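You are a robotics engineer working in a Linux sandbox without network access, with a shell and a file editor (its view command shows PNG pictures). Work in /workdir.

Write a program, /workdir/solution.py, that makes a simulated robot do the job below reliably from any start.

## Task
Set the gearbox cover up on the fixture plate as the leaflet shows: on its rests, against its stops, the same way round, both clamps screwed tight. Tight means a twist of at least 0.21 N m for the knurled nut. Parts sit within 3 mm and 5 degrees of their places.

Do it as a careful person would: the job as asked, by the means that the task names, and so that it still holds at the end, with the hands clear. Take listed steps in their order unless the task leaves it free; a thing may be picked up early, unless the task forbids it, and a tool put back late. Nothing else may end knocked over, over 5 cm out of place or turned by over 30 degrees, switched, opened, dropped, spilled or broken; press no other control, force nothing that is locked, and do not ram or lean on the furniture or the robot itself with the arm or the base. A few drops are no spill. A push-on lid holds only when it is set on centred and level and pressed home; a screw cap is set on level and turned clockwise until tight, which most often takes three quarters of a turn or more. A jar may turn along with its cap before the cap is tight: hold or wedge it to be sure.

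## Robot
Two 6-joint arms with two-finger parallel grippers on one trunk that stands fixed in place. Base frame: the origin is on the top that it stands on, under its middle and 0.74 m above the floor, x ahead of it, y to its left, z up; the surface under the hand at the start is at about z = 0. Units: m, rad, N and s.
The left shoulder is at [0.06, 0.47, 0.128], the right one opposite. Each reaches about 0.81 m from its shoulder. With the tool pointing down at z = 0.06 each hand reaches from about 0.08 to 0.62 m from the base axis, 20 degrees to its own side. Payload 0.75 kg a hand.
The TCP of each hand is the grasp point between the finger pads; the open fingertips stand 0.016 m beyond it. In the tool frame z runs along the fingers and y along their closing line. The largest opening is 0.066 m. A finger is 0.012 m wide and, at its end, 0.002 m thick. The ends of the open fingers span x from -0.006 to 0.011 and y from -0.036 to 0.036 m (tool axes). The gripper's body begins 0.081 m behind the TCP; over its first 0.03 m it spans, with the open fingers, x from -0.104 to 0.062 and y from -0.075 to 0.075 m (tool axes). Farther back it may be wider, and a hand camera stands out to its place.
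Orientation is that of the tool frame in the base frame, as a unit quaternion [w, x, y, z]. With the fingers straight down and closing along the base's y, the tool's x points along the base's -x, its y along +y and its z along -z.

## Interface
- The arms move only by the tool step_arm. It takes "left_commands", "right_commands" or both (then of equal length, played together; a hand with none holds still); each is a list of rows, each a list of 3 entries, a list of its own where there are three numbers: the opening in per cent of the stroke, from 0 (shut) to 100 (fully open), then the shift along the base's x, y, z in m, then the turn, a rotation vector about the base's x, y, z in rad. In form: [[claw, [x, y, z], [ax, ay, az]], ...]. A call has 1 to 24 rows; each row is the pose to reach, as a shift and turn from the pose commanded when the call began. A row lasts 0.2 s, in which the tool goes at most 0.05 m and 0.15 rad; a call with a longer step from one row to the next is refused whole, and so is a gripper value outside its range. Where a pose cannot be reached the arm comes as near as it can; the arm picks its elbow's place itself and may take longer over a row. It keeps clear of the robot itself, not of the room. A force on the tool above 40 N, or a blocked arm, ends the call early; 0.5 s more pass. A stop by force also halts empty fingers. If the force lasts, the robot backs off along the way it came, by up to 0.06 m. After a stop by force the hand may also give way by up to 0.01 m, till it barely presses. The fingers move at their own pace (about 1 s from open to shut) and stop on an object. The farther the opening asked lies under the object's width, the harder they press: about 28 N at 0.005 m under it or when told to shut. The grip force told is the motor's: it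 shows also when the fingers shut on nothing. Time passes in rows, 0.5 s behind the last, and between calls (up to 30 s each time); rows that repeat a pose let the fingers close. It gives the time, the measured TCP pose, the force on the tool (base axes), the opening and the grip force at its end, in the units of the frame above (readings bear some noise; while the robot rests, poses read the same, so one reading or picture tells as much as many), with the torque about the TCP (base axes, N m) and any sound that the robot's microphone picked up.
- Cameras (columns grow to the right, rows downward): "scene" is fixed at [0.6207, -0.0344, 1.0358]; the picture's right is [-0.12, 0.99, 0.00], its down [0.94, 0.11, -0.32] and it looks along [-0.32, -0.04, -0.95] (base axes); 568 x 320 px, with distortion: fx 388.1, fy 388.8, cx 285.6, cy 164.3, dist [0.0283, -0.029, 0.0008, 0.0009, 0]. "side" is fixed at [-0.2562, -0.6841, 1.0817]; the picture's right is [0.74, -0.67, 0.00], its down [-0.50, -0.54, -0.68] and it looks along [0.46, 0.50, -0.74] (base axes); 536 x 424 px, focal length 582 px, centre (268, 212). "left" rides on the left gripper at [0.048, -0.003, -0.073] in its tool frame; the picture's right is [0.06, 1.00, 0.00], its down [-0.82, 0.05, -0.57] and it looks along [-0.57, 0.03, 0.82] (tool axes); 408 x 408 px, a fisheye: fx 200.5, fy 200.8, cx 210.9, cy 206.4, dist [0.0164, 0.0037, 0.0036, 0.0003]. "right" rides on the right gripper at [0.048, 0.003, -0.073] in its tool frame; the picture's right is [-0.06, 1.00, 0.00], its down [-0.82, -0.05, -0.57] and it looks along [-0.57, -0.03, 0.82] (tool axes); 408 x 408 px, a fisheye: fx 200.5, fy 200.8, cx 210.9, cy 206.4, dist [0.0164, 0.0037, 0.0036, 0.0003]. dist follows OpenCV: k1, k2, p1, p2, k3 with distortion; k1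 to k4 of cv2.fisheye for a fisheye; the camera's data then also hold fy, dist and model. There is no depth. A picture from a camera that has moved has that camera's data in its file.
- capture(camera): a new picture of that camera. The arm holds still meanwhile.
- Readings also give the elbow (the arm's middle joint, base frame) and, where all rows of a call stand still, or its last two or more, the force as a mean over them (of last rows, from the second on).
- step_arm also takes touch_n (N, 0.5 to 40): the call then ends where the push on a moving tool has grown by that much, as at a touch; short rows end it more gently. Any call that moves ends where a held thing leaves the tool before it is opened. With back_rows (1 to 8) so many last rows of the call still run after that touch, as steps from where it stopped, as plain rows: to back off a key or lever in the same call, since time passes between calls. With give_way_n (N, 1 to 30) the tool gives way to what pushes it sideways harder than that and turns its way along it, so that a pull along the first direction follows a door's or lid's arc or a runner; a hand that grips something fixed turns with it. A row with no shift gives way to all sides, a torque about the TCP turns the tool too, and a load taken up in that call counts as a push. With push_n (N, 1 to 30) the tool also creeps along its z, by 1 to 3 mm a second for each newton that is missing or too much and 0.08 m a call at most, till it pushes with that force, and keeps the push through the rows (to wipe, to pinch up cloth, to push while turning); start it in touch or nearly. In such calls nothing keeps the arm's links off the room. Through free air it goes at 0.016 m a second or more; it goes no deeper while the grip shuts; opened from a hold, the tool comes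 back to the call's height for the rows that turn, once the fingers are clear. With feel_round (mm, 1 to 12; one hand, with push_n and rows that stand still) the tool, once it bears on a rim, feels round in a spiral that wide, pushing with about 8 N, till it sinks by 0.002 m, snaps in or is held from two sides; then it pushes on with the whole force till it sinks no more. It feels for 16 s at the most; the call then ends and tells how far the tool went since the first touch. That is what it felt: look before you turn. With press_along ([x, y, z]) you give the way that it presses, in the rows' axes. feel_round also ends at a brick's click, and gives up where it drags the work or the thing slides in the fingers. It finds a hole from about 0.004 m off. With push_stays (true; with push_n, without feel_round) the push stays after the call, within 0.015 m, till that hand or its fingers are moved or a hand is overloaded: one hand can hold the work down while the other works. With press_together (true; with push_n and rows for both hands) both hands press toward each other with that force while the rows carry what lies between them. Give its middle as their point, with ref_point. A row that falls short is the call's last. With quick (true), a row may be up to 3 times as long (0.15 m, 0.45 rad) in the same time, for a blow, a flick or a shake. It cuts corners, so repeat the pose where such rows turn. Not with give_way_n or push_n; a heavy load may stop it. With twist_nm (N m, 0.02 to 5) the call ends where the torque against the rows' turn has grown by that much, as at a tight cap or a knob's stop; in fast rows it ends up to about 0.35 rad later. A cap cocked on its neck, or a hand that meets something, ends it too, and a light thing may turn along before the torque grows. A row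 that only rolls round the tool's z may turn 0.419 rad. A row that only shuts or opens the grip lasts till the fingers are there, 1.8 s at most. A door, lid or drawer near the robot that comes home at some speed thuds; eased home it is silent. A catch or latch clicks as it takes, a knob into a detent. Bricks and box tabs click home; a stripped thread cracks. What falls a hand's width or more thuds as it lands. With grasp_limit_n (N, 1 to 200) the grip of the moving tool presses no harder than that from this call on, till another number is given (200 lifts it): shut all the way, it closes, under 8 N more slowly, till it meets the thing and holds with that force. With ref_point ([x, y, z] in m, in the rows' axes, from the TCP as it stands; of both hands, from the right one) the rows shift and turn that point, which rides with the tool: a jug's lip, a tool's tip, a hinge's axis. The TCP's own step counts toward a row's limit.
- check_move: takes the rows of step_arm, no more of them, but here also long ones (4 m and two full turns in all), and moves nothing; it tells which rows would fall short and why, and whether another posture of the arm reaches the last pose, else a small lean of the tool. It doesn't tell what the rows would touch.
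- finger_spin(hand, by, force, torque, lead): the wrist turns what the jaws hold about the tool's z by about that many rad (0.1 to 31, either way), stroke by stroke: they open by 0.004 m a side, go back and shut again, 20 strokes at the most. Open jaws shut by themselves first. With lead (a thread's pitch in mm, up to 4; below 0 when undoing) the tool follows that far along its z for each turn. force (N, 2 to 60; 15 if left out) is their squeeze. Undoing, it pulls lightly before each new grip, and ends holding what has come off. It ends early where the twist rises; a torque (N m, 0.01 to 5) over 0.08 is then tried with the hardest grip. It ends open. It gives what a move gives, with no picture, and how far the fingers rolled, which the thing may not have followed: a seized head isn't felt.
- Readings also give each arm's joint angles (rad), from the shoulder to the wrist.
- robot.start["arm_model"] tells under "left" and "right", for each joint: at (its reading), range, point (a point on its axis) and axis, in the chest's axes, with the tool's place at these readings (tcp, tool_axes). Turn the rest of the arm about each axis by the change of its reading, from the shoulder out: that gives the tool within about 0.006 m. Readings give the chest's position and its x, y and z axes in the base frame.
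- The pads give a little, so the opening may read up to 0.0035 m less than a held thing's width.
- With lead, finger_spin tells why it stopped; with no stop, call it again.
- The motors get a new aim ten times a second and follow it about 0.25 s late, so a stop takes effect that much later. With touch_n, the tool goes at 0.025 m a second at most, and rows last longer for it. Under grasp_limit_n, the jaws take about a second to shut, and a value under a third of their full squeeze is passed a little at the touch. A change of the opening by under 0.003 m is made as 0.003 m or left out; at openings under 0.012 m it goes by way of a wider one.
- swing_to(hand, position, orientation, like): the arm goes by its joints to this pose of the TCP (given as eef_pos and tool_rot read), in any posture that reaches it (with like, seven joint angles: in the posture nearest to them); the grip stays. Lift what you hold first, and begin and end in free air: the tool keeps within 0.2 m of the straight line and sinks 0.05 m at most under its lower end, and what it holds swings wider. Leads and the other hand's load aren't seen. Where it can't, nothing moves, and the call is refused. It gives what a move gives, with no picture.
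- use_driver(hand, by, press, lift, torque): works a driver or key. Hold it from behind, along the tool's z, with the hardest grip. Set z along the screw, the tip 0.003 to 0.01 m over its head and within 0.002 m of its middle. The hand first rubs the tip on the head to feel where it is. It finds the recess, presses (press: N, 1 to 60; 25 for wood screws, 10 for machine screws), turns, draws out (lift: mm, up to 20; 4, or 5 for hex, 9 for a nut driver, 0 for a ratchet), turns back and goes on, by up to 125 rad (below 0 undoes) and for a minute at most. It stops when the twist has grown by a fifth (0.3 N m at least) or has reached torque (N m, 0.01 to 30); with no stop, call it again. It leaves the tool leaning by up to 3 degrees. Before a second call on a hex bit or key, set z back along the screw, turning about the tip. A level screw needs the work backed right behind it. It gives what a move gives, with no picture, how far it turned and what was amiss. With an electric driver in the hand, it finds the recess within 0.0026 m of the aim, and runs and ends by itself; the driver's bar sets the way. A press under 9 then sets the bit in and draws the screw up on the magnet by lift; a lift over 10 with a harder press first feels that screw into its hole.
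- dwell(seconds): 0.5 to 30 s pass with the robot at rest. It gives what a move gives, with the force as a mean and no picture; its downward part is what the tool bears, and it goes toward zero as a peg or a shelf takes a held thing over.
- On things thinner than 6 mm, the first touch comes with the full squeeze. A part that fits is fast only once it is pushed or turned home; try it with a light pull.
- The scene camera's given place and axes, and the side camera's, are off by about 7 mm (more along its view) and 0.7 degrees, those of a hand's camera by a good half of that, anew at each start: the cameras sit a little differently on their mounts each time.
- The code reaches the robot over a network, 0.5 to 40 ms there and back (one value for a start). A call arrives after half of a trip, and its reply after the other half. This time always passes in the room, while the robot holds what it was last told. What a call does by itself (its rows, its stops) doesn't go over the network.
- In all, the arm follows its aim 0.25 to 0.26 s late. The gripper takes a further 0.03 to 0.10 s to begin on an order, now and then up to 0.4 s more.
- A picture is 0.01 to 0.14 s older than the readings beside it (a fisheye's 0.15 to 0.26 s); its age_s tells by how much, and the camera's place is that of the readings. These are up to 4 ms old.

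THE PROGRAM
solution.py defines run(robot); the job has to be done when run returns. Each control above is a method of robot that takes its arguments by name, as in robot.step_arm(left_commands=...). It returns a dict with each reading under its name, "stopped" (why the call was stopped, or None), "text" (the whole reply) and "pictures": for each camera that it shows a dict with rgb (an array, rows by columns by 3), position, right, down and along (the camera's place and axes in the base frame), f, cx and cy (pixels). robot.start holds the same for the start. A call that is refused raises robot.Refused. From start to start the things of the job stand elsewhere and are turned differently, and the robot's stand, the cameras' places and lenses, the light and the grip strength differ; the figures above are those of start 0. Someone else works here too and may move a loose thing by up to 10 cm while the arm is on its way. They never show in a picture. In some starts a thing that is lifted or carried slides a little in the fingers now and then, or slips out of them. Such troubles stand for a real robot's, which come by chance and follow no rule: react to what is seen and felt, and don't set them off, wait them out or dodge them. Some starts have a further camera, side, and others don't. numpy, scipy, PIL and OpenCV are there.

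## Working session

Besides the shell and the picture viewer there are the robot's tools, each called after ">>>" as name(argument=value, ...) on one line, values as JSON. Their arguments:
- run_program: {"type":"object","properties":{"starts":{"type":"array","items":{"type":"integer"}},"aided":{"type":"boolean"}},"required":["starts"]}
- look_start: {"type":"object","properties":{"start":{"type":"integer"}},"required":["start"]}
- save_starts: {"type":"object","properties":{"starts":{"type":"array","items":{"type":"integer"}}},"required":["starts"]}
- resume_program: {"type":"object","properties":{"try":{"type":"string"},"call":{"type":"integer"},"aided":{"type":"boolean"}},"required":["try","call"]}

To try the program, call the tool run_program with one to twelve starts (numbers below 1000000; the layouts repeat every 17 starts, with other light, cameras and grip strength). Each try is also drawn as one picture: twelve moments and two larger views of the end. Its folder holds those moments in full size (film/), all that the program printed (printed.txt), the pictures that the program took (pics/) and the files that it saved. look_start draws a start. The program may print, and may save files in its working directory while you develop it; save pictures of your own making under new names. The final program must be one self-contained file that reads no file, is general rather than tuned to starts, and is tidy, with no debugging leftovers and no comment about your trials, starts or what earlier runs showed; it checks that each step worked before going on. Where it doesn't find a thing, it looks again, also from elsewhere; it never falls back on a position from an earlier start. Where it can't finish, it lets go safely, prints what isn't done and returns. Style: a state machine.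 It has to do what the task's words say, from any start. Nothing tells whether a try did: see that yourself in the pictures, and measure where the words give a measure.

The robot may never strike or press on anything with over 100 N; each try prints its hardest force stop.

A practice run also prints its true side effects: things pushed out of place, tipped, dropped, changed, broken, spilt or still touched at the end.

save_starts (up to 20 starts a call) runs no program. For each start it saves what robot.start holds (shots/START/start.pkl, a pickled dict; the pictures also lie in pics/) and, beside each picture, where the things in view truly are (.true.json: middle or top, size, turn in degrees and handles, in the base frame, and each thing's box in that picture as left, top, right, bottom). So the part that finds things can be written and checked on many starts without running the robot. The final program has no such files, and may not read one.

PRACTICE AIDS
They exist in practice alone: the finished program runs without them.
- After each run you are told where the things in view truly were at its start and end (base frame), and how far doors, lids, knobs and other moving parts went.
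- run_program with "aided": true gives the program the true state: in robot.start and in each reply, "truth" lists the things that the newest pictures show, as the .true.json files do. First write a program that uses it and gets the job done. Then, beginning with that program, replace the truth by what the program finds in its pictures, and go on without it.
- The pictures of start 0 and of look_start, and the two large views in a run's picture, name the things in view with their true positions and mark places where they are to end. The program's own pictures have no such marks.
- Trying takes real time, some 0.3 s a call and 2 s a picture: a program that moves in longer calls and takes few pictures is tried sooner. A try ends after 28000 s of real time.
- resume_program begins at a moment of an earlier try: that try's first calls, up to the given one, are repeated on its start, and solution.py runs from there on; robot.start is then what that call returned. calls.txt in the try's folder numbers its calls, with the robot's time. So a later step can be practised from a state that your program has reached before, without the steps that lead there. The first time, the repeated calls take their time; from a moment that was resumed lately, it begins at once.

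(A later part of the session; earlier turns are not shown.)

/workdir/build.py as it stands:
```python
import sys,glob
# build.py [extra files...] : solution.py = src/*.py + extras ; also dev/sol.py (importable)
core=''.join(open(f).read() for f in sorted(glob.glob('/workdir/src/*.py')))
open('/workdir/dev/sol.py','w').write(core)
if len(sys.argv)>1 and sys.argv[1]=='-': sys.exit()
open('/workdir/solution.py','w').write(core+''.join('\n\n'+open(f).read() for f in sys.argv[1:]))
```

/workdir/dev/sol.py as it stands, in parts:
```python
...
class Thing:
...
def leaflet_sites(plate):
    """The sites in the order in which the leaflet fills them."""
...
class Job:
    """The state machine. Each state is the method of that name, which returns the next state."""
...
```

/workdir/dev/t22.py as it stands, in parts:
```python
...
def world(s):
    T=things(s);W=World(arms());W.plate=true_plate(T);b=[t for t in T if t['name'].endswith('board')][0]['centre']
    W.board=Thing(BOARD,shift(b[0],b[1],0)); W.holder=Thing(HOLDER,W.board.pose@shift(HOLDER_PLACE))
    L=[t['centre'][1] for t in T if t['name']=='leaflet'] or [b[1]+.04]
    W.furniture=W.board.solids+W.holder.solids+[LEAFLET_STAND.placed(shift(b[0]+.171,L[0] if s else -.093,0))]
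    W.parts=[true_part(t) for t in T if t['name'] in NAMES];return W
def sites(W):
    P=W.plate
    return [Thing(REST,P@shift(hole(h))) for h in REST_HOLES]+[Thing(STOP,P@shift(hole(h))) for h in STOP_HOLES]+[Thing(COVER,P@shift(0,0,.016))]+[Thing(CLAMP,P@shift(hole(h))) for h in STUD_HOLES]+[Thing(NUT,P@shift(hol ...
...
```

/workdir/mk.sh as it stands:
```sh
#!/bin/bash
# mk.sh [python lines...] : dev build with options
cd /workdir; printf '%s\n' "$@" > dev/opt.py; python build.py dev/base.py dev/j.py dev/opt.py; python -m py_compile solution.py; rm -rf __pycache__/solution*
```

View /workdir/runs/046_start144/film.png

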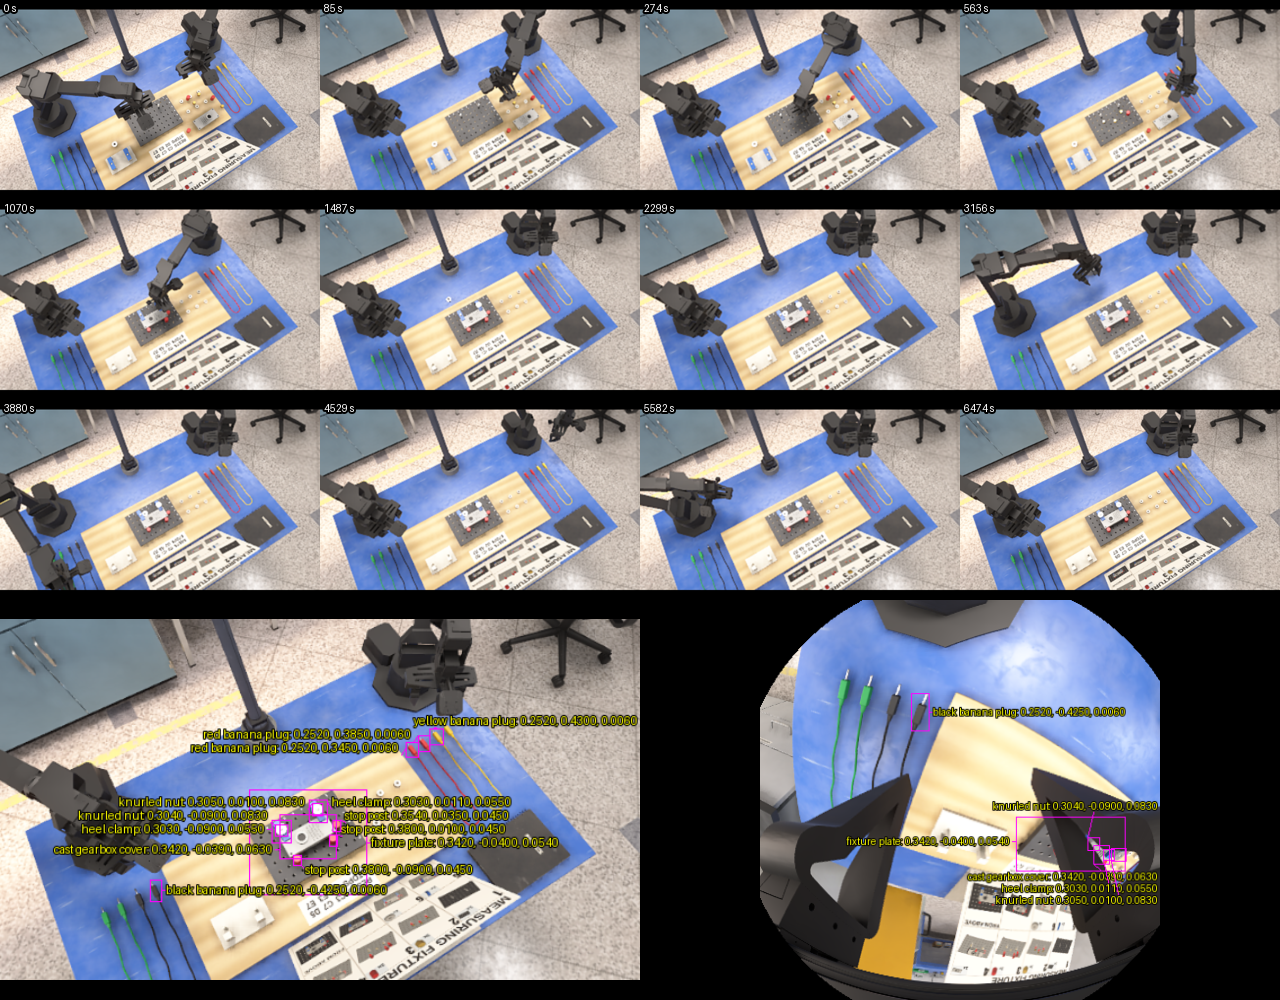

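```bash
cd /workdir && python - <<'EOF'
import cv2, numpy as np
names="676_right 688_right 746_left 758_right 820_left 829_right 2708_right 2711_right 2721_right 2723_right 2726_right 2729_right 2734_right 2738_right 2744_right 2827_right".split()
ims=[]
for n in names:
    im=cv2.imread(f'/workdir/runs/046_start144/pics/{n}.png'); cv2.putText(im,n,(3,14),0,.5,(0,255,255)); ims.append(im)
cv2.imwrite('/workdir/v/s144.png',np.vstack([np.hstack(ims[i:i+4]) for i in (0,4,8,12)]))
import json
for n in names: 
    c=json.load(open(f'/workdir/runs/046_start144/pics/{n}.json')); print(n,c['position'],c['along'])
EOF
grep -n "def survey" -A62 src/i_job.py; grep -n "def update" -A50 src/g_world.py; grep -n "^WORK_AREA\|^WIDE\|_AREA =" -r src
```

```text
676_right [0.1917, -0.1059, 0.1389] [0.4982, 0.2246, -0.8375]
688_right [0.2729, -0.0952, 0.2306] [0.4369, 0.3125, -0.8435]
746_left [0.162, -0.0322, 0.1118] [0.0414, -0.7867, -0.6159]
758_right [0.272, -0.0948, 0.2322] [0.4416, 0.3133, -0.8408]
820_left [0.1527, -0.0577, 0.0881] [0.1895, -0.5728, -0.7975]
829_right [0.2733, -0.0943, 0.232] [0.4422, 0.3172, -0.8389]
2708_right [0.2347, -0.0853, 0.1954] [0.5301, 0.1287, -0.8381]
2711_right [0.3681, -0.0772, 0.1935] [-0.5953, 0.0181, -0.8033]
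2721_right [0.1957, -0.0418, 0.1498] [0.7556, -0.0629, -0.652]
2723_right [0.2841, -0.1043, 0.1688] [-0.0844, 0.5507, -0.8304]
2726_right [0.2761, 0.007, 0.1666] [0.0435, -0.5935, -0.8037]
2729_right [0.2834, -0.0972, 0.1705] [0.0196, 0.5502, -0.8348]
2734_right [0.2832, -0.0972, 0.1291] [0.0195, 0.5491, -0.8356]
2738_right [0.2805, -0.1352, 0.2084] [0.3014, 0.4505, -0.8404]
2744_right [0.2797, -0.1354, 0.1782] [0.301, 0.4554, -0.8379]
2827_right [0.3051, -0.0381, 0.2088] [0.0358, -0.5906, -0.8062]
279:    def survey(self):
280-        for arm in self.arms:
281-            self.park(arm)
282-            arm.grip(STROKE)
283-        poses, views = survey_poses(self.world, self.lost, self.visits[State.SURVEY]), []
284-        for arm in self.arms:
285-            self.take_turn(arm)
286-            while poses[arm]:
287-                poses[arm].sort(key=lambda pose: -norm((arm.inverse(pose) - arm.joints) * LEVER ** 0.5))
288-                views += self.look_from(arm, [poses[arm].pop()])
289-        if self.world.board is None or self.world.shoved:
290-            self.world.find_furniture(views)
291-        region = WHOLE_TABLE if self.lost else WORK_AREA
292-        self.world.update(views, region)
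293-        if self.world.review(views):
294-            self.world.update(views, region)
295-        for part in self.world.loose:
296-            part.confirmed = False
297-        self.baffled = False
298-        return State.CHOOSE
299-
300-    def choose(self):
301-        """Choose the next site of the leaflet, and the part that gets there most easily."""
302-        self.site = self.world.next_site
303-        if self.baffled:
304-            return State.SURVEY
305-        if self.site is None:
306-            return State.FINISH
307-        if self.site.part:
308-            return State.ALIGN if self.site.kind is COVER else State.TIGHTEN
309-        options = []
310-        for part in self.world.loose:
311-            if part.kind is self.site.kind:
312-                planner = Planner(self.world, part)
313-                way = planner.plan(planner.stances(part), self.site)
314-                merit = 6 * self.world.credit(part) + 5 * part.confirmed + 8 * self.world.on_plate(part)
315-                options.append(((way.cost if way else 50) - merit, part, way))
316-        if not options:
317-            self.lost = True
318-            raise Setback(f"no {self.site.kind.name} is in sight")
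319-        _, self.part, self.way = min(options, key=lambda option: option[0])
320-        return State.PICK if self.part.confirmed and self.way else State.INSPECT
321-
322-    def inspect(self):
323-        """Look at the chosen part and at its neighbours from close by."""
324-        world, part = self.world, self.part
325-        nearest = min(self.arms, key=lambda arm: norm(arm.shoulder - part.middle))
326-        arm = self.way.take.arm if self.way else nearest
327-        self.take_turn(arm)
328-        views = self.look_round(arm, part.middle, 3)
329-        world.loose.remove(part)
330-        seen = world.identify(part.kind, part.middle, views)
331-        if seen and seen.score > SURE_SCORE:
332-            world.loose.append(seen)
333-        else:
334-            world.doubts[part] = 0.12
335-        x, y, z = part.middle
336-        world.update(views, ((x - 0.12, x + 0.12), (y - 0.12, y + 0.12), (0, max(WORK_AREA[2][1], z + 0.01))))
337-        near = [other for other in world.loose if other.kind is part.kind and other.overlaps(part)]
338-        if part is self.released and not any(other.matches(part, 6 * MM, 20 * DEG) for other in near):
339-            print(f"INSPECT: the {part.kind.name} has not stayed as it was put")
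340-        if not near or near[0].score < SURE_SCORE:
341-            world.loose = [other for other in world.loose if other not in near]
219:    def update(self, views, region):
220-        """Bring the loose parts in a region (ranges of x, y and z) up to date with some views."""
221-        self.loose = [part for part in self.loose if not (inside(part.middle, region) and self.gone(part, views))]
222-        known = self.fitted + [part for part in self.loose if not inside(part.middle, region)]
223-        for part in [part for part in self.loose if part not in known]:
224-            best = self.best_views(views, part.middle)
225-            seen = refined(part, best, STANDING if part.tilt < 2 * DEG else LYING)
226-            if seen.score > GOOD_SCORE and len(best) > 1:
227-                part.pose, part.score = seen.pose, seen.score
228-                known.append(part)
229-            elif len(best) > 1:
230-                part.score = (part.score + seen.score) / 2
231-        for kind in PART_KINDS:
232-            wanted = kind.count - sum(part.kind is kind for part in self.fitted)
233-            found = self.find_parts(kind, views, known, region) if wanted else []
234-            old = [part for part in self.loose if part.kind is kind and not any(map(part.overlaps, found))]
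235-            best = sorted(found + old, key=self.credit, reverse=True)[:wanted]
236-            self.loose = [part for part in self.loose if part.kind is not kind] + best
237-            known += [part for part in best if part.score > SURE_SCORE and part not in known]
238-
239-
240-def inside(point, region):
241-    return all(low < value < high for value, (low, high) in zip(point, region))
242-
243-
244-def gap(solids, points, limit=0.05):
245-    """The least distance between points and solids, as far as it is under a limit."""
246-    middle = points.mean(0)
247-    radius = norm(points - middle, axis=1).max()
248-    near = [solid for solid in solids if solid.distance(middle) < radius + limit]
249-    return min([limit] + [solid.distance(points).min() for solid in near])
250-
251-
252-def hand_gap(solids, pose, tips):
253-    """The room around a hand; tips are the points of its fingers and of what they hold."""
254-    return min(gap(solids, carried(pose, tips)), gap(solids, carried(pose, BODY_POINTS)) - 5 * MM)
255-
256-
257-def raised(arm, pose, height):
258-    """A pose lifted to a height, and drawn toward the shoulder if that would stretch the arm."""
259-    rise = max(0.0, height - pose[2, 3])
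260-    wrist = pose[:3, 3] - pose[:3, 2] * HAND_LENGTH - arm.shoulder
261-    reach = math.sqrt(max(max(norm(wrist), 0.55) ** 2 - (wrist[2] + rise) ** 2, 0.01))
262-    pull = min(1.0, reach / norm(wrist[:2])) - 1
263-    return shift(wrist[0] * pull, wrist[1] * pull, rise) @ pose
264-
265-
266-def route(arm, goal, solids, tips, margin):
267-    """The lowest way from where the arm is to a pose that keeps a margin, else the roomiest, as joint values."""
268-    start = arm.pose
269-    ends = [(pose, hand_gap(solids, pose, tips) - MM) for pose in (start, goal)]
src/g_world.py:8:WORK_AREA = ((0.08, 0.72), (-0.6, 0.52), (0, 0.065))
```

View /workdir/v/s144.png

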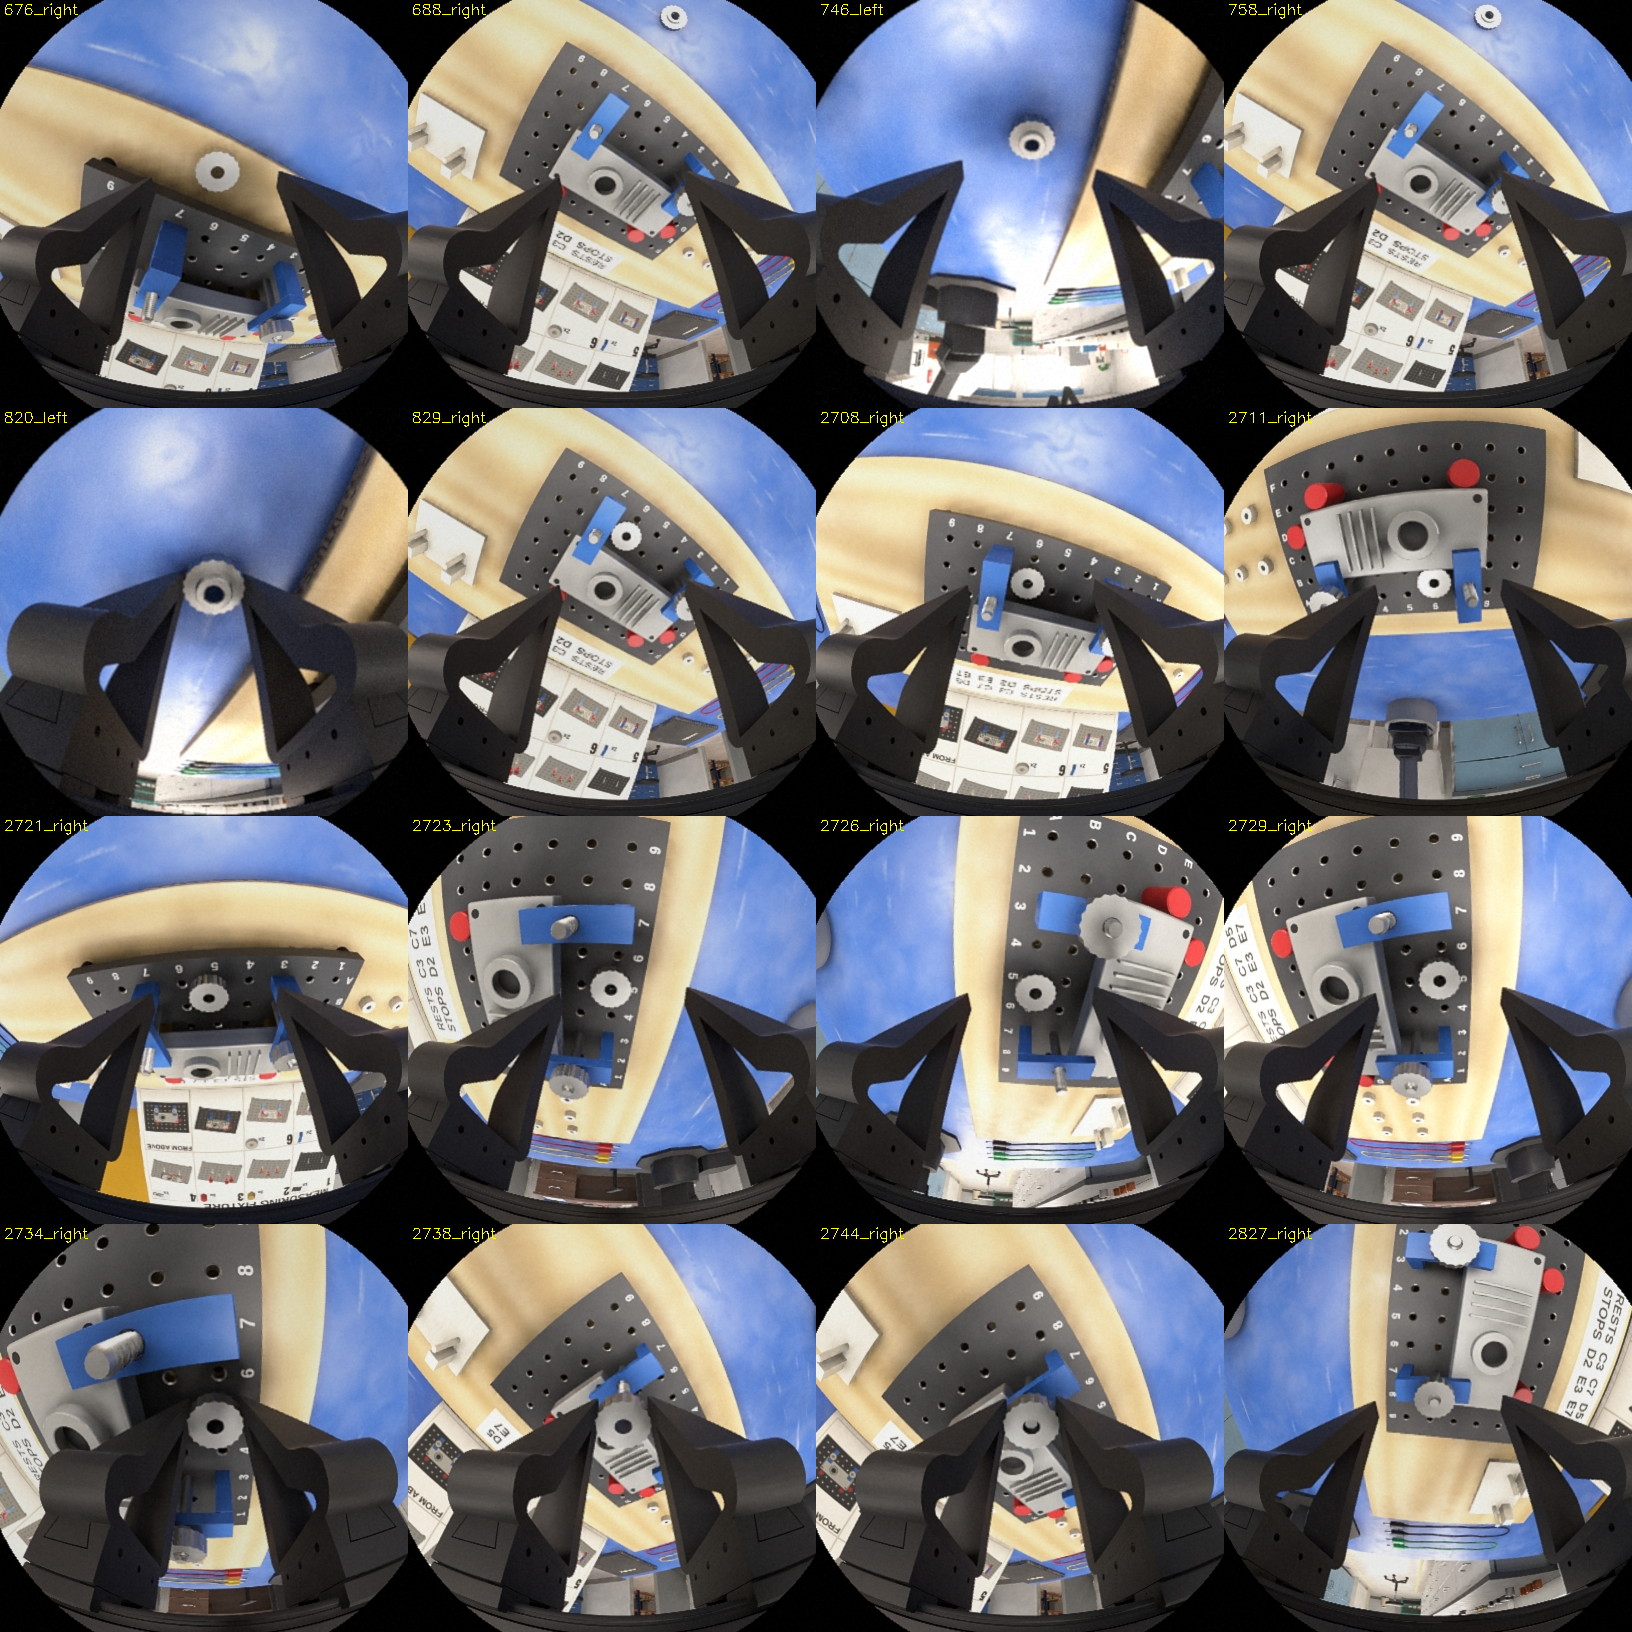

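```bash
cd /workdir && sed -n 5,11p src/g_world.py; sed -n 118,218p src/g_world.py; grep -n "^def " src/f_match.py; sed -n 1,60p dev/rp.py; cat dev/opt.py
```

```text
TABLE = box((-1000, 2000), (-2000, 2000), (-100, 0))
STANDS = [cylinder(110, (0, 30)), cylinder(50, (0, 1100))] + [   # of the scene camera and of the arms
    cylinder(diameter, (0, height), (60, y)) for diameter, height in ((205, 25), (130, 190)) for y in (-470, 470)]
WORK_AREA = ((0.08, 0.72), (-0.6, 0.52), (0, 0.065))
WHOLE_TABLE = ((-0.08, 0.76), (-0.66, 0.66), (0, 0.11))
UNSURVEYED = [box((150, 700), (-520, 420), (0, 100)), box((500, 700), (-300, 230), (0, 280))]
HOLDER_PLACE, LEAFLET_PLACE = np.array([[60, -230, 12], [171, 25, 0]]) * MM   # roughly, from the board's middle
            fits = [thing for thing in matches(kind, poses, views, radius, 2 * MM, 2) if thing.score > 0.25]
            if not fits:
                raise Setback(f"the {kind.name} was not found")
            return Thing(kind, max(fits, key=lambda thing: thing.score).pose)

        board = found(BOARD, [guess @ turn(EZ * k * DEG) for k in range(-4, 5)], 16 * MM)
        board.pose = levelled(board.pose, 0)
        holder = found(HOLDER, [board.pose @ shift(HOLDER_PLACE)], 30 * MM)
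        leaflet = found(LEAFLET, [board.pose @ shift(LEAFLET_PLACE)], 80 * MM)
        self.board, self.holder, self.anchor = board, holder, self.plate
        self.furniture = board.solids + holder.solids + [LEAFLET_STAND.placed(leaflet.pose)]

    def best_views(self, views, place):
        """The nearest few views in which no hand, furniture or fitted part hides a place."""
        place = np.r_[place[:2], max(place[2], self.floors(place)[-1] + 8 * MM)]
        patch, solids = place + grid((-8 * MM, 9 * MM), (-8 * MM, 9 * MM), 8 * MM), self.fixed_solids
        distances = {view: norm(view.pose[:3, 3] - place) for view in views if view.shows(patch).mean() > 0.7
                     and gap(solids, np.linspace(place, view.pose[:3, 3], 60)[4:]) > -2 * MM}
        nearest = sorted(distances, key=distances.get)[:4]
        return [view for view in nearest if distances[view] < 1.8 * distances[nearest[0]]]

    def identify(self, kind, place, views):
        """The part of a kind that the views show near a place, if any."""
        views, (radius, step) = self.best_views(views, place), np.array((9, 1.3) if kind.round else (14, 1.75)) * MM
        poses = resting_poses(kind, place, self.floors(place))
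        fits = matches(kind, poses, views, radius, step, 9 if kind is REST else 5)
        seats = [Thing(kind, pose) for pose in self.seats(kind)]
        fits += [refined(seat, views, SETTLED) for seat in seats if norm((seat.middle - place)[:2]) < 2 * radius]
        if kind.round and fits:
            fits.append(refined(max(fits, key=lambda part: part.score).flipped, views, LYING))
        for part in fits:
            if kind.round:
                part.score += bonus(part, views)
            if len(views) == 1:
                part.score *= 0.75   # a single view is easily matched by chance
        fits = [part for part in fits if part.score > LEAST_SCORE
                and gap(self.fixed_solids, part.solids[0].skin(6 * MM)) > -4 * MM]
        best = max(fits, key=lambda part: self.credit(part) + 0.08 * any(map(part.matches, seats)), default=None)
        return squared(best, views) if best and len(views) > 1 else best

    def seats(self, kind):
        """The free places of the fixture that take a kind of part."""
        poses = [site.pose for site in self.sites if site.kind is kind and not site.part]
        if kind in PINS:
            return [self.plate @ shift(hole(name)) for name in SPARE_HOLES] + poses
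        return [shift(EZ * THREAD_LENGTH * k / 3) @ pose for pose in poses for k in range(4 if kind is NUT else 1)]

    def credit(self, part):
        """How much to believe in a part: less far from the board, and as one was sought in vain."""
        return (part.score - 1.2 * self.board.solids[0].distance(part.middle)
                - sum(doubt for other, doubt in self.doubts.items() if part.matches(other, 6 * MM, 25 * DEG)))

    def find_parts(self, kind, views, known, region):
        """The parts of a kind that the views show in a region, besides the known parts."""
        found, tried, spots = [], 0, colour_spots(kind, views, region)
        likely = [self.next_site.middle] if self.next_site and self.next_site.kind is kind else []
        likely += list(carried(self.holder.pose, HELD_CLAMPS)) if kind is CLAMP else []
        spots = [(spot, 1.0) for spot in likely if inside(spot[:2], region)] + spots
        for spot, clearness in spots:
            sure = sum(part.kind is kind and part.score > GOOD_SCORE for part in known + found)
            if tried > kind.count + 9 or (sure >= kind.count and clearness < 0.45):
                break
            taken = [solid for part in known + found for solid in part.solids] + self.furniture[-1:] + STANDS
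            if gap(taken + (self.board.solids[1:] if kind is NUT else []), spot[None]) < 2 * MM:
                continue
            tried += 1
            part = self.identify(kind, spot, views)
            if part is not None and not any(part.overlaps(other) for other in known):
                rivals = [other for other in found if part.overlaps(other)]
                if all(part.score > other.score for other in rivals):
                    found = [other for other in found if other not in rivals] + [part]
        return found

    def gone(self, part, views):
        """Whether views with a clear sight of a part's place show that it is no longer there."""
        others = [solid for other in self.parts if other is not part for solid in other.solids]
        clear = [view for view in self.best_views(views, part.middle)
                 if gap(others, np.linspace(part.middle, view.pose[:3, 3], 40)) > 4 * MM]
        return len(clear) > 0 and colour_share(part, clear) < 0.12

    def covered(self, part):
        """Whether another part lies over a part."""
        others = [solid for other in self.parts if other is not part for solid in other.solids]
        return gap(others, part.middle + np.arange(10, 50, 4)[:, None] * MM * EZ) < MM

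    def review(self, views):
        """Free the sites whose parts no longer show in place, as far as nothing rests on them yet.
        Tells whether there were any."""
        fitted = self.fitted
        for site in self.sites:
            latest = site.part and (site.kind is fitted[-1].kind or fitted[-1].kind in PINS)
            if latest and site.kind is not NUT and not self.covered(site.part):
                part, site.part = site.part, None
                best = self.best_views(views, part.middle)
                if len(best) < 2 or site.filled(sought(part, best), best):
                    site.part = part
                else:
                    site.done = False
                    self.loose.append(part)
        return len(self.fitted) < len(fitted)

60:def outlines(thing, views, solids=None):
65:def edge_scores(lines, shifts):
69:def colour_share(thing, views):
77:def silhouette_fit(thing, views):
91:def flip_score(part, views):
97:def bonus(part, views):
105:def refined(thing, views, freedom, axes=np.eye(3)):
128:def squared(fit, views):
138:def matches(kind, poses, views, radius, step, keep=5):
151:def attitudes(kind):
164:def resting_pose(kind, attitude, place, floor):
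170:def resting_poses(kind, place, floors):
175:def sought(thing, views):
182:def colour_map(views, colour, ground):
193:def footprint_kernels(kind, spacing):
205:def colour_spots(kind, views, region):
# offline replay helpers for Job runs
import sol,glob,pickle,os,time
exec(open('/workdir/dev/base.py').read(),sol.__dict__)
from sol import *
from ld import FA,entries,show,draw
class NoRobot:
    start=None;Refused=Exception
def last(s): return os.path.basename(sorted(glob.glob(f'/workdir/runs/*_start{s}'))[-1])
def job_at(pat):
    j=restore(pat,Counted(NoRobot()));return j
def mk(e):
    a=FA(e['arm'],e['nominal'],e['offset'],e['mount'],e['width'],e['foot']);a.cast=e['cast']
    a.joints=e['joints'] if 'joints' in e else a.nominal_joints(picture_pose(e['pic'])@inv(e['nominal'])); a.opening=e.get('opening',a.opening)
    v=View(dict(e['pic'],rgb=cv2.imdecode(np.frombuffer(e['png'],np.uint8),1)),a);v.truth=e['truth'];v.tag=e['tag'];v.call=e['call'];v.arm=a
    return v
def views(run,lo=0,hi=1e9,tag=None): return [mk(e) for e in entries(run) if lo<e['call']<=hi and (tag is None or e['tag']==tag)]
def brief(p): return '%s(%d,%d,%d t%.0f s%.2f)'%(p.kind.name,*(p.middle*1e3),p.tilt/DEG,p.score)
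UNTIL=lambda j:j.world.sites[9].done or j.setbacks>=3
RESUME='040_start113/cp_0498_CHOOSE.pkl'
TURN=0.28
_ch=Job.choose
def _choose(s):
    if not getattr(s,'turned',False):
        s.turned=True
        site=s.world.sites[7]; arm=min(s.arms,key=lambda a:norm(a.shoulder-site.middle)); s.take_turn(arm)
        tool=min((site.pose@g.pose for g in GRASPS[CLAMP][:10] if g.slant<0.01),key=arm.strain)
        arm.opening=34*MM; s.travel(arm,shift(EZ*45*MM)@tool); arm.settle(shift(EZ*22*MM)@tool,1.2*MM); arm.settle(tool,0.8*MM); arm.grip(0.0)
        arm.roll(arm.joints[5]+TURN,0.05); arm.grip(34*MM); s.lift(arm,45*MM); arm.look()
        say('TURNED',[(t['centre'],t['yaw']) for t in TRUTH if t['name']=='heel clamp'])
    return _ch(s)
Job.choose=_choose
```

```bash
cd /workdir && sed -n 180,245p src/f_match.py; grep -n "def floors" -A12 src/g_world.py; grep -n "def survey_poses" -A34 src/*.py | cut -d- -f3- | cut -c1-125; grep -n "^def restore" -B3 -A22 dev/base.py dev/j.py | cut -c1-190; grep -n "^def run" -A26 dev/j.py | cut -c1-190; cat dev/ld.py | head -22 | cut -c1-200
```

```text
def colour_map(views, colour, ground):
    """How much a level grid of points shows a colour, as a mean over the views that see them."""
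    total, weight = np.zeros((2,) + ground.shape[:2], np.float32)
    for view in views:
        pixels, distance = view.project(ground), norm(ground - view.pose[:3, 3], axis=2)
        trust = sample(view.free, pixels) * (distance < 0.42) * (0.25 / distance) ** 3
        total += trust * view.colour(colour, pixels)
        weight += trust
    return total / (weight + 0.3)


def footprint_kernels(kind, spacing):
    """Filters that answer to a part's main body seen from above, against its surroundings."""
    body = Solid(np.eye(4), kind.solids[0].half, kind.round)
    reach = math.ceil((norm(body.half) + 9 * MM) / spacing) * spacing
    cells = grid((-reach, reach + 1e-6), (-reach, reach + 1e-6), spacing)
    for attitude in attitudes(kind):
        if attitude[2, 2] > -0.01 and attitude[0, 1] <= 0:
            off = np.min([body.placed(attitude).distance(cells + z * MM * EZ) for z in (-6, -3, 0, 3, 6)], axis=0)
            inside, around = off < -MM, (off > 2 * MM) & (off < 9 * MM)
            yield (inside / inside.sum() - around / around.sum()).astype(np.float32)


def colour_spots(kind, views, region):
    """Places where the views agree on a patch of a part's colour and shape, each with its clearness."""
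    ground, kernels = grid(*region[:2], 2 * MM), list(footprint_kernels(kind, 2 * MM))
    heights = np.arange(10 * MM, region[2][1], 12 * MM)
    maps = [colour_map(views, kind.colour, ground + height * EZ) for height in heights]
    layers = [np.max([cv2.filter2D(shown, -1, kernel) for kernel in kernels], axis=0) for shown in maps]
    best, span = np.max(layers, axis=0), 2 * round(max(kind.solids[0].half) / (2.5 * MM)) + 1
    peaks = (best == cv2.dilate(best, np.ones((span, span)))) & (best > 0.15)
    spots = ground[peaks] + heights[np.argmax(layers, axis=0)[peaks], None] * EZ
    return sorted(zip(spots, best[peaks]), key=lambda entry: -entry[1])


92:    def floors(self, place):
93-        """The heights that a part near a place may rest on, from the top down."""
94-        heights = [PLATE_TOP + STUD_LENGTH - 7 * MM for stud in Thing(PLATE, self.plate).solids[1:]
95-                   if norm((stud.pose[:3, 3] - place)[:2]) < 12 * MM]
96-        flat = [part for part in self.parts if not part.kind.round and abs(part.pose[2, 2]) > 0.99]
97-        slabs = flat + [Thing(PLATE, self.plate), self.holder, self.board]
98-        for slab in sorted(slabs, key=lambda slab: -slab.middle[2]):
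99-            body = slab.solids[0]
100-            off = (np.abs(carried(inv(body.pose), place)) - body.half)[:2].max()
101-            if off < 12 * MM:
102-                heights.append(body.pose[2, 3] + body.half[2])
103-            if off < -12 * MM and slab not in flat:
104-                return heights
src/g_world.py:312:def survey_poses(world, widely, seed):
    """For each arm, poses from which the cameras together see the board and its surroundings best."""
    cells = grid(*WHOLE_TABLE[:2], 25 * MM, BOARD_TOP).reshape(-1, 3)
    cells = cells[np.min([norm(cells - arm.shoulder, axis=1) for arm in world.arms], axis=0) < 0.68]
    board = world.board or Thing(BOARD, shift(world.plate[:3, 3] * [1, 1, 0] + 20 * MM * EX))
    need = np.exp(-board.solids[0].distance(cells) / (0.3 if widely else 0.07))
    chance, solids, options = np.random.default_rng(seed), world.obstacles(), []
    for arm in world.arms:
        view = arm.look()
        for point in chance.choice(cells[cells[:, 1] * arm.side > -0.12], 1500):
            yaw, pitch, distance = chance.uniform([-math.pi, -15 * DEG, 0.19], [math.pi, 15 * DEG, 0.27])
            pose = vantage(arm, lowered(yaw, pitch), point, distance)
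            if arm.strain(pose) < 0.8 and hand_gap(solids, pose, finger_points(STROKE)) > 20 * MM:
                there = carried(view.tool @ inv(pose), cells)
                nearness = np.clip((0.34 - norm(there - view.pose[:3, 3], axis=1)) / 0.12, 0, 1)
                options.append((arm, pose, nearness * view.shows(there)))
    poses = {arm: [] for arm in world.arms}
    for _ in range(26 if widely else 16):
        arm, pose, seen = options.pop(np.argmax([seen @ need for _, _, seen in options]))
        poses[arm].append(pose)
        need *= 1 - 0.55 * seen
    return poses


SIGHTING_SCATTER = np.array([0.35 * MM] * 3 + [0.12 * DEG] * 3)


def calibration_poses(arm, world, count=10):
    """Views of the plate that together tell the most about an arm that is not yet calibrated."""
    solids, tips, size = world.obstacles(arm), finger_points(STROKE), len(BUILD_ERRORS)
    poses = [vantage(arm, lowered(yaw * DEG, pitch * DEG, roll * DEG), world.plate[:3, 3], distance)
             for yaw, pitch, roll, distance
             in itertools.product(range(0, 360, 30), (-45, -15, 15), (-30, 0, 30), (0.18, 0.3))]
    postures = [arm.inverse(pose) for pose in poses if arm.strain(pose) < 0.7 and hand_gap(solids, pose, tips) > 0.025]
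    local = [inv(arm.forward(joints) @ arm.mount) @ world.plate for joints in postures]
dev/base.py-51-        return NotImplemented
dev/base.py-52-def checkpoint(obj,name=''):
dev/base.py-53-    with open('cp_%04d_%s.pkl'%(CALLS[0],name),'wb') as f: _P(f).dump((CALLS[0],obj))
dev/base.py:54:def restore(path,robot):
dev/base.py-55-    class U(pickle.Unpickler):
dev/base.py-56-        def persistent_load(s,p): return robot if p[0]=='robot' else G[p[1]] if p[0]=='g' else getattr(p[1],p[2])
dev/base.py-57-    CALLS[0],obj=U(open(glob.glob('/workdir/runs/'+path)[0],'rb')).load()
dev/base.py-58-    obj.link.readings=robot.start
dev/base.py-59-    if hasattr(obj,'world') and not hasattr(obj.world,'doubts'): obj.world.doubts={}
dev/base.py-60-    return obj
45:def run(robot):
46-    robot=Counted(robot)
47-    if RESUME:
48-        job=restore(RESUME,robot); job.state=State[job.state]; job.visits=Counter({State[k]:v for k,v in getattr(job,'visits',{}).items()}); job.baffled=getattr(job,'baffled',False)
49-    if RESUME and job.world.sites:
50-        for s in job.world.sites:
51-            if s.kind is COVER: s.pose=job.world.plate@shift(*COVER_SEAT,REST_HEIGHT)
52-    if not RESUME: job=Job(robot)
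53-    while job.state is not State.DONE:
54-        state,visits=job.state,job.visits; job.state=state.name; job.visits={k.name:v for k,v in visits.items()}; job.setbacks=visits[State.RECOVER]; checkpoint(job,state.name); job.state
55-        if UNTIL and UNTIL(job): break
56-        n=CALLS[0]; t=time.process_time(); sb=job.setbacks; job.step(); m=''
57-        if state is State.CALIBRATE and 'truth' in robot.start and robot.start['truth']:
58-            job.frame=job.world.plate@inv(true_plate(true_things(robot))); m=mmd(untwist(job.frame))
59-        if state is State.SURVEY: m=' '.join(map(brief,job.world.loose))
60-        if state in(State.CHOOSE,State.INSPECT,State.CARRY) and job.site and job.part:
61-            w=job.way; d=lambda st:st.arm.name[0].upper()+'%.0f'%(st.grasp.slant/DEG)
62-            m='%s <- %s %s'%(job.site.name,brief(job.part),w and w.put and '%s>%s %s %.1f'%(d(w.take),d(w.put),'site' if w.target is job.site else 'stage%s'%mm(w.target.middle),w.cost))+(
63-        say('#%d %s%s %.0fs cpu t=%.0f'%(n,state.name,' SETBACK' if job.state is State.RECOVER else '',time.process_time()-t,job.link.readings['clock']),m)
64-wrap(Arm,'feel_round',lambda s,r:'')
65-wrap(Arm,'roll',lambda s,r,a,p,**k:'%.2f %s w%.1f %s'%(s.joints[5],(r or '')[:60],s.width*1e3,mm(s.pose[:3,3])) if k else None)
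66-_mp=World.move_plate
67-def _move(s,pose):
68-    old=s.plate; _mp(s,pose); PL[0]=s.plate; say('    #%d plate'%CALLS[0],[mmd(difference(old,s.plate))[k] for k in (0,1,5)])
69-World.move_plate=_move
70-
71-_du=Job.draw_up
from sol import *
import pickle,glob,time,os
np.set_printoptions(precision=2,suppress=True,linewidth=170)
NAMES={'rest button':REST,'stop post':STOP,'cast gearbox cover':COVER,'heel clamp':CLAMP,'knurled nut':NUT}
def mmd(d): return np.round(np.asarray(d)*([1e3]*3+[1/DEG]*3),1).tolist()
def mm(d): return np.round(np.asarray(d)*1e3,1).tolist()
class FA(Arm):
    width=0
    joints=None
    opening=STROKE
    def __init__(s,name,nominal,offset,mount,width=STROKE,foot=np.eye(4)):
        s.foot=foot;s.cast=np.zeros(2,np.float32)
        s.name=name;s.side=1 if name=='left' else -1;s.shoulder=SHOULDER*[1,s.side,1];s.nominal_mount=nominal;s.offset=offset;s.mount=mount;s.width=width;s.opening=0 if width<.06 else STROKE
def entries(run):
    out=[]
    with open(f'/workdir/runs/{run}/views.pkl','rb') as f:
        while True:
            try: out.append(pickle.load(f))
            except EOFError: break
    return out
def mkview(e,cal=None):
    o,m,ft=(e["offset"],e["mount"],e.get("foot",np.eye(4))) if cal is None else (tuple(cal[e["arm"]])+(np.eye(4),))[:3]
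```

```bash
cd /workdir && cp solution.py solution_045.bak && rm -rf src_045 && cp -r src src_045 && grep -n "in_place" dev/j.py dev/base.py | cut -c1-200; sed -n '/^    def calibrate/,/^    def survey/p' src/i_job.py; awk '$1>=745 && $1<=790' runs/046_start144/calls.txt | awk '{printf "%s:%s ",$1,substr($4,1,2)}'; echo; ls runs/046_start144/pics | grep png | sort -n | awk '{n++} $1+0==829{print "picture 829 is number", n-4}'; awk '$4=="capture"{n++; print n,$1}' runs/046_start144/calls.txt | sed -n '195,225p' | tr '\n' ';'
```

```text
dev/j.py:41:_ip=Job.in_place
dev/j.py:44:Job.in_place=staticmethod(_inp)
    def calibrate(self):
        world, sightings = self.world, []
        for arm in self.arms:
            arm.relax()
            arm.adjust(np.zeros(len(BUILD_ERRORS)))
        world.plate = self.first_sight()
        for arm in self.arms[::-1]:
            self.take_turn(arm)
            tints = []
            for view in [view for pose in calibration_poses(arm, world) for view in self.look_from(arm, [pose])]:
                seen = find_plate(view, world.plate)
                if seen:
                    sightings.append((arm, view, seen.pose))
                    tints.append(sample(view.tint, view.project(carried(seen.pose, seen.holes + 9 * MM * EX))))
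            if len(tints) < 6:
                raise Setback(f"the {arm.name} camera saw the plate too seldom")
            arm.cast += np.median(np.vstack(tints), axis=0)
        world.plate, misfits = calibrate(self.arms, sightings, world.plate)
        if np.median(misfits) > 3:
            raise Setback("the views of the plate do not agree")
        world.sites = leaflet_sites(world.plate)
        return State.SURVEY

    def first_sight(self):
        """The plate's rough pose, from the first view that shows it."""
        arm = self.arms[1]
        for point in (None, (0.33, -0.07), (0.3, -0.2), (0.4, -0.1), (0.28, 0.05)):
            found = self.vantages(arm, np.array([*point, PLATE_TOP]), 0.3) if point else []
            if found:
                self.take_turn(arm)
                self.travel(arm, min(found, key=lambda entry: entry[0] + abs(arm.inverse(entry[1])[5]))[1])
            seen = find_plate(arm.look())
            if seen:
                return levelled(seen.pose, PLATE_TOP)
        raise Setback("the plate was not found")

    def survey(self):
745:st 746:st 747:ca 748:st 749:st 750:ca 751:st 752:ca 753:st 754:ca 755:st 756:st 757:st 758:st 759:st 760:st 761:ca 762:st 763:st 764:sw 765:st 766:st 767:st 768:st 769:ca 770:st 771:st 772:st 773:ca 774:ca 775:st 776:ca 777:st 778:ca 779:st 780:ca 781:st 782:ca 783:st 784:st 785:ca 786:st 787:ca 788:st 789:ca 790:st 
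picture 829 is number 190
195 780;196 782;197 785;198 787;199 789;200 791;201 795;202 797;203 799;204 801;205 803;206 806;207 808;208 810;209 812;210 816;211 817;212 819;213 821;214 823;215 825;216 827;217 829;218 831;219 835;220 837;221 839;222 842;223 847;224 849;225 851;
```

```bash
cd /workdir && sed -i '41,44d' dev/j.py && sed -n 36,44p dev/j.py | cut -c1-160 && cat > dev/pre.txt <<'EOF'
_cal=Job.calibrate
def _calib(s):
    r=_cal(s)
    for site in s.world.sites[:10]: site.part,site.done=Thing(site.kind,site.pose),True
    return r
Job.calibrate=_calib
EOF
./mk.sh "UNTIL=lambda j:j.setbacks>=4" "RESUME=None" "$(cat dev/pre.txt)"; python -c "
import sys; sys.path.insert(0,'dev'); import sol, numpy as np
print([s.name for s in sol.leaflet_sites(np.eye(4))])"
```

```text
PL=[None]
def sought(part,views,*a):
    s=_so(part,views,*a)
    if s.kind is COVER and PL[0] is not None: say('    COVER on plate',mmd(untwist(inv(PL[0])@s.pose)),covertruth())
    say('    #%d sought %.2f'%(CALLS[0],s.score),mm(s.middle-part.middle),'tilt %.1f'%(s.tilt/DEG),'' if s.kind.round else 'yaw %.1f'%(difference(part.pose,s.po
def run(robot):
    robot=Counted(robot)
    if RESUME:
        job=restore(RESUME,robot); job.state=State[job.state]; job.visits=Counter({State[k]:v for k,v in getattr(job,'visits',{}).items()}); job.baffled=getattr
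['rest at C3', 'rest at C7', 'rest at D5', 'stop at D2', 'stop at E3', 'stop at E7', 'cover', 'clamp at B3', 'clamp at B7', 'nut at B3', 'nut at B7']
```

>>> resume_program(try="046_start144", call=773, aided=true)

```text
start 144: the program crashed; ended at 1700 s after 0 calls; force stops 0; side effects: none; picture: runs/047_start144/film.png
truly, at the start (base frame, m): fixture plate middle [0.342, -0.04, 0.054], turned -90.0 degrees; rest button middle [0.37, 0.185, 0.025], turned -76.0 degrees; rest button middle [0.343, 0.233, 0.025], turned -68.0 degrees; rest button middle [0.459, 0.299, 0.025], turned -159.0 degrees; stop post middle [0.479, 0.077, 0.033], turned -36.0 degrees; stop post middle [0.398, 0.28, 0.033], turned 103.0 degrees; stop post middle [0.333, 0.17, 0.033], turned 23.0 degrees; cast gearbox cover middle [0.472, 0.19, 0.025], turned 93.0 degrees; heel clamp middle [0.43, -0.23, 0.041], turned -90.0 degrees; heel clamp middle [0.43, -0.31, 0.041], turned -90.0 degrees; knurled nut middle [0.351, -0.264, 0.02], turned 149.0 degrees; knurled nut middle [0.406, -0.4, 0.012], turned -65.0 degrees; measuring fixture kit board middle [0.372, -0.04, 0.012], turned -90.0 degrees; clamp holder middle [0.432, -0.27, 0.036], turned -90.0 degrees; red banana plug middle [0.252, 0.345, 0.006], turned -90.0 degrees; leaflet middle [0.639, 0.0, 0.133], turned -90.0 degrees
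truly, at the end (base frame, m): fixture plate middle [0.342, -0.04, 0.054], turned -90.0 degrees; rest button middle [0.355, -0.04, 0.037], turned -120.0 degrees; rest button middle [0.33, -0.09, 0.037], turned -21.0 degrees; rest button middle [0.329, 0.01, 0.037], turned -129.0 degrees; stop post middle [0.38, -0.09, 0.045], turned 35.0 degrees; stop post middle [0.38, 0.01, 0.045], turned 103.0 degrees; stop post middle [0.355, 0.035, 0.045], turned 11.0 degrees; cast gearbox cover middle [0.343, -0.039, 0.063], turned -90.0 degrees; heel clamp middle [0.303, -0.09, 0.055], turned -86.0 degrees; heel clamp middle [0.304, 0.011, 0.055], turned -90.0 degrees; knurled nut middle [0.305, 0.01, 0.083], turned 80.0 degrees; knurled nut middle [0.297, -0.066, 0.042], turned 9.0 degrees; red banana plug middle [0.252, 0.345, 0.006], turned -90.0 degrees; red banana plug middle [0.252, 0.385, 0.006], turned -90.0 degrees; black banana plug middle [0.252, -0.425, 0.006], turned -90.0 degrees; yellow banana plug middle [0.252, 0.43, 0.006], turned -90.0 degrees
Traceback (most recent call last):
  File "solution.py", line 2470, in run
    if not RESUME: job=Job(robot)
                       ~~~^^^^^^^
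  File "solution.py", line 1752, in __init__
    self.arms = [Arm(self.link, "left"), Arm(self.link, "right")]
                                         ~~~^^^^^^^^^^^^^^^^^^^^
  File "solution.py", line 271, in __init__
    self.nominal_mount = inv(self.read_pose()) @ picture_pose(link.robot.start["pictures"][name])
                                                              ~~~~~~~~~~~~~~~~~~~~~~~~~~~~^^^^^^
KeyError: 'right'
```

```bash
cd /workdir && cat >> dev/pre.txt <<'EOF'
_run=run
def run(robot):
    for name in ('left','right'): robot.start.setdefault('pictures',{})[name]=robot.capture(camera=name)['pictures'][name]
    robot.start['truth']=None
    _run(robot)
EOF
./mk.sh "UNTIL=lambda j:j.setbacks>=4" "RESUME=None" "$(cat dev/pre.txt)"; grep -n "robot.start\|\.start\[" src/*.py | cut -c1-170
```

```text
src/b_arm.py:58:        self.readings = robot.start
src/b_arm.py:80:        self.nominal_mount = inv(self.read_pose()) @ picture_pose(link.robot.start["pictures"][name])
```

>>> resume_program(try="046_start144", call=773, aided=true)

```text
start 144: the program ran to its end; ended at 2179 s after 232 calls; force stops 0; side effects: none; picture: runs/048_start144/film.png
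truly, at the start (base frame, m): fixture plate middle [0.342, -0.04, 0.054], turned -90.0 degrees; rest button middle [0.37, 0.185, 0.025], turned -76.0 degrees; rest button middle [0.343, 0.233, 0.025], turned -68.0 degrees; rest button middle [0.459, 0.299, 0.025], turned -159.0 degrees; stop post middle [0.479, 0.077, 0.033], turned -36.0 degrees; stop post middle [0.398, 0.28, 0.033], turned 103.0 degrees; stop post middle [0.333, 0.17, 0.033], turned 23.0 degrees; cast gearbox cover middle [0.472, 0.19, 0.025], turned 93.0 degrees; heel clamp middle [0.43, -0.23, 0.041], turned -90.0 degrees; heel clamp middle [0.43, -0.31, 0.041], turned -90.0 degrees; knurled nut middle [0.351, -0.264, 0.02], turned 149.0 degrees; knurled nut middle [0.406, -0.4, 0.012], turned -65.0 degrees; measuring fixture kit board middle [0.372, -0.04, 0.012], turned -90.0 degrees; clamp holder middle [0.432, -0.27, 0.036], turned -90.0 degrees; red banana plug middle [0.252, 0.345, 0.006], turned -90.0 degrees; leaflet middle [0.639, 0.0, 0.133], turned -90.0 degrees
truly, at the end (base frame, m): fixture plate middle [0.342, -0.04, 0.054], turned -90.0 degrees; stop post middle [0.38, -0.09, 0.045], turned 35.0 degrees; stop post middle [0.38, 0.01, 0.045], turned 103.0 degrees; stop post middle [0.355, 0.035, 0.045], turned 11.0 degrees; cast gearbox cover middle [0.342, -0.039, 0.063], turned -90.0 degrees; heel clamp middle [0.303, -0.09, 0.055], turned -86.0 degrees; heel clamp middle [0.303, 0.011, 0.055], turned -90.0 degrees; knurled nut middle [0.305, 0.01, 0.083], turned 80.0 degrees; knurled nut middle [0.305, -0.09, 0.083], turned 16.0 degrees; red banana plug middle [0.252, 0.345, 0.006], turned -90.0 degrees; red banana plug middle [0.252, 0.385, 0.006], turned -90.0 degrees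; yellow banana plug middle [0.252, 0.43, 0.006], turned -90.0 degrees; black banana plug middle [0.252, -0.425, 0.006], turned -90.0 degrees; black banana plug middle [0.252, -0.465, 0.006], turned -90.0 degrees; yellow banana plug middle [0.252, 0.47, 0.006], turned -90.0 degrees; green banana plug middle [0.252, -0.51, 0.006], turned -90.0 degrees
```

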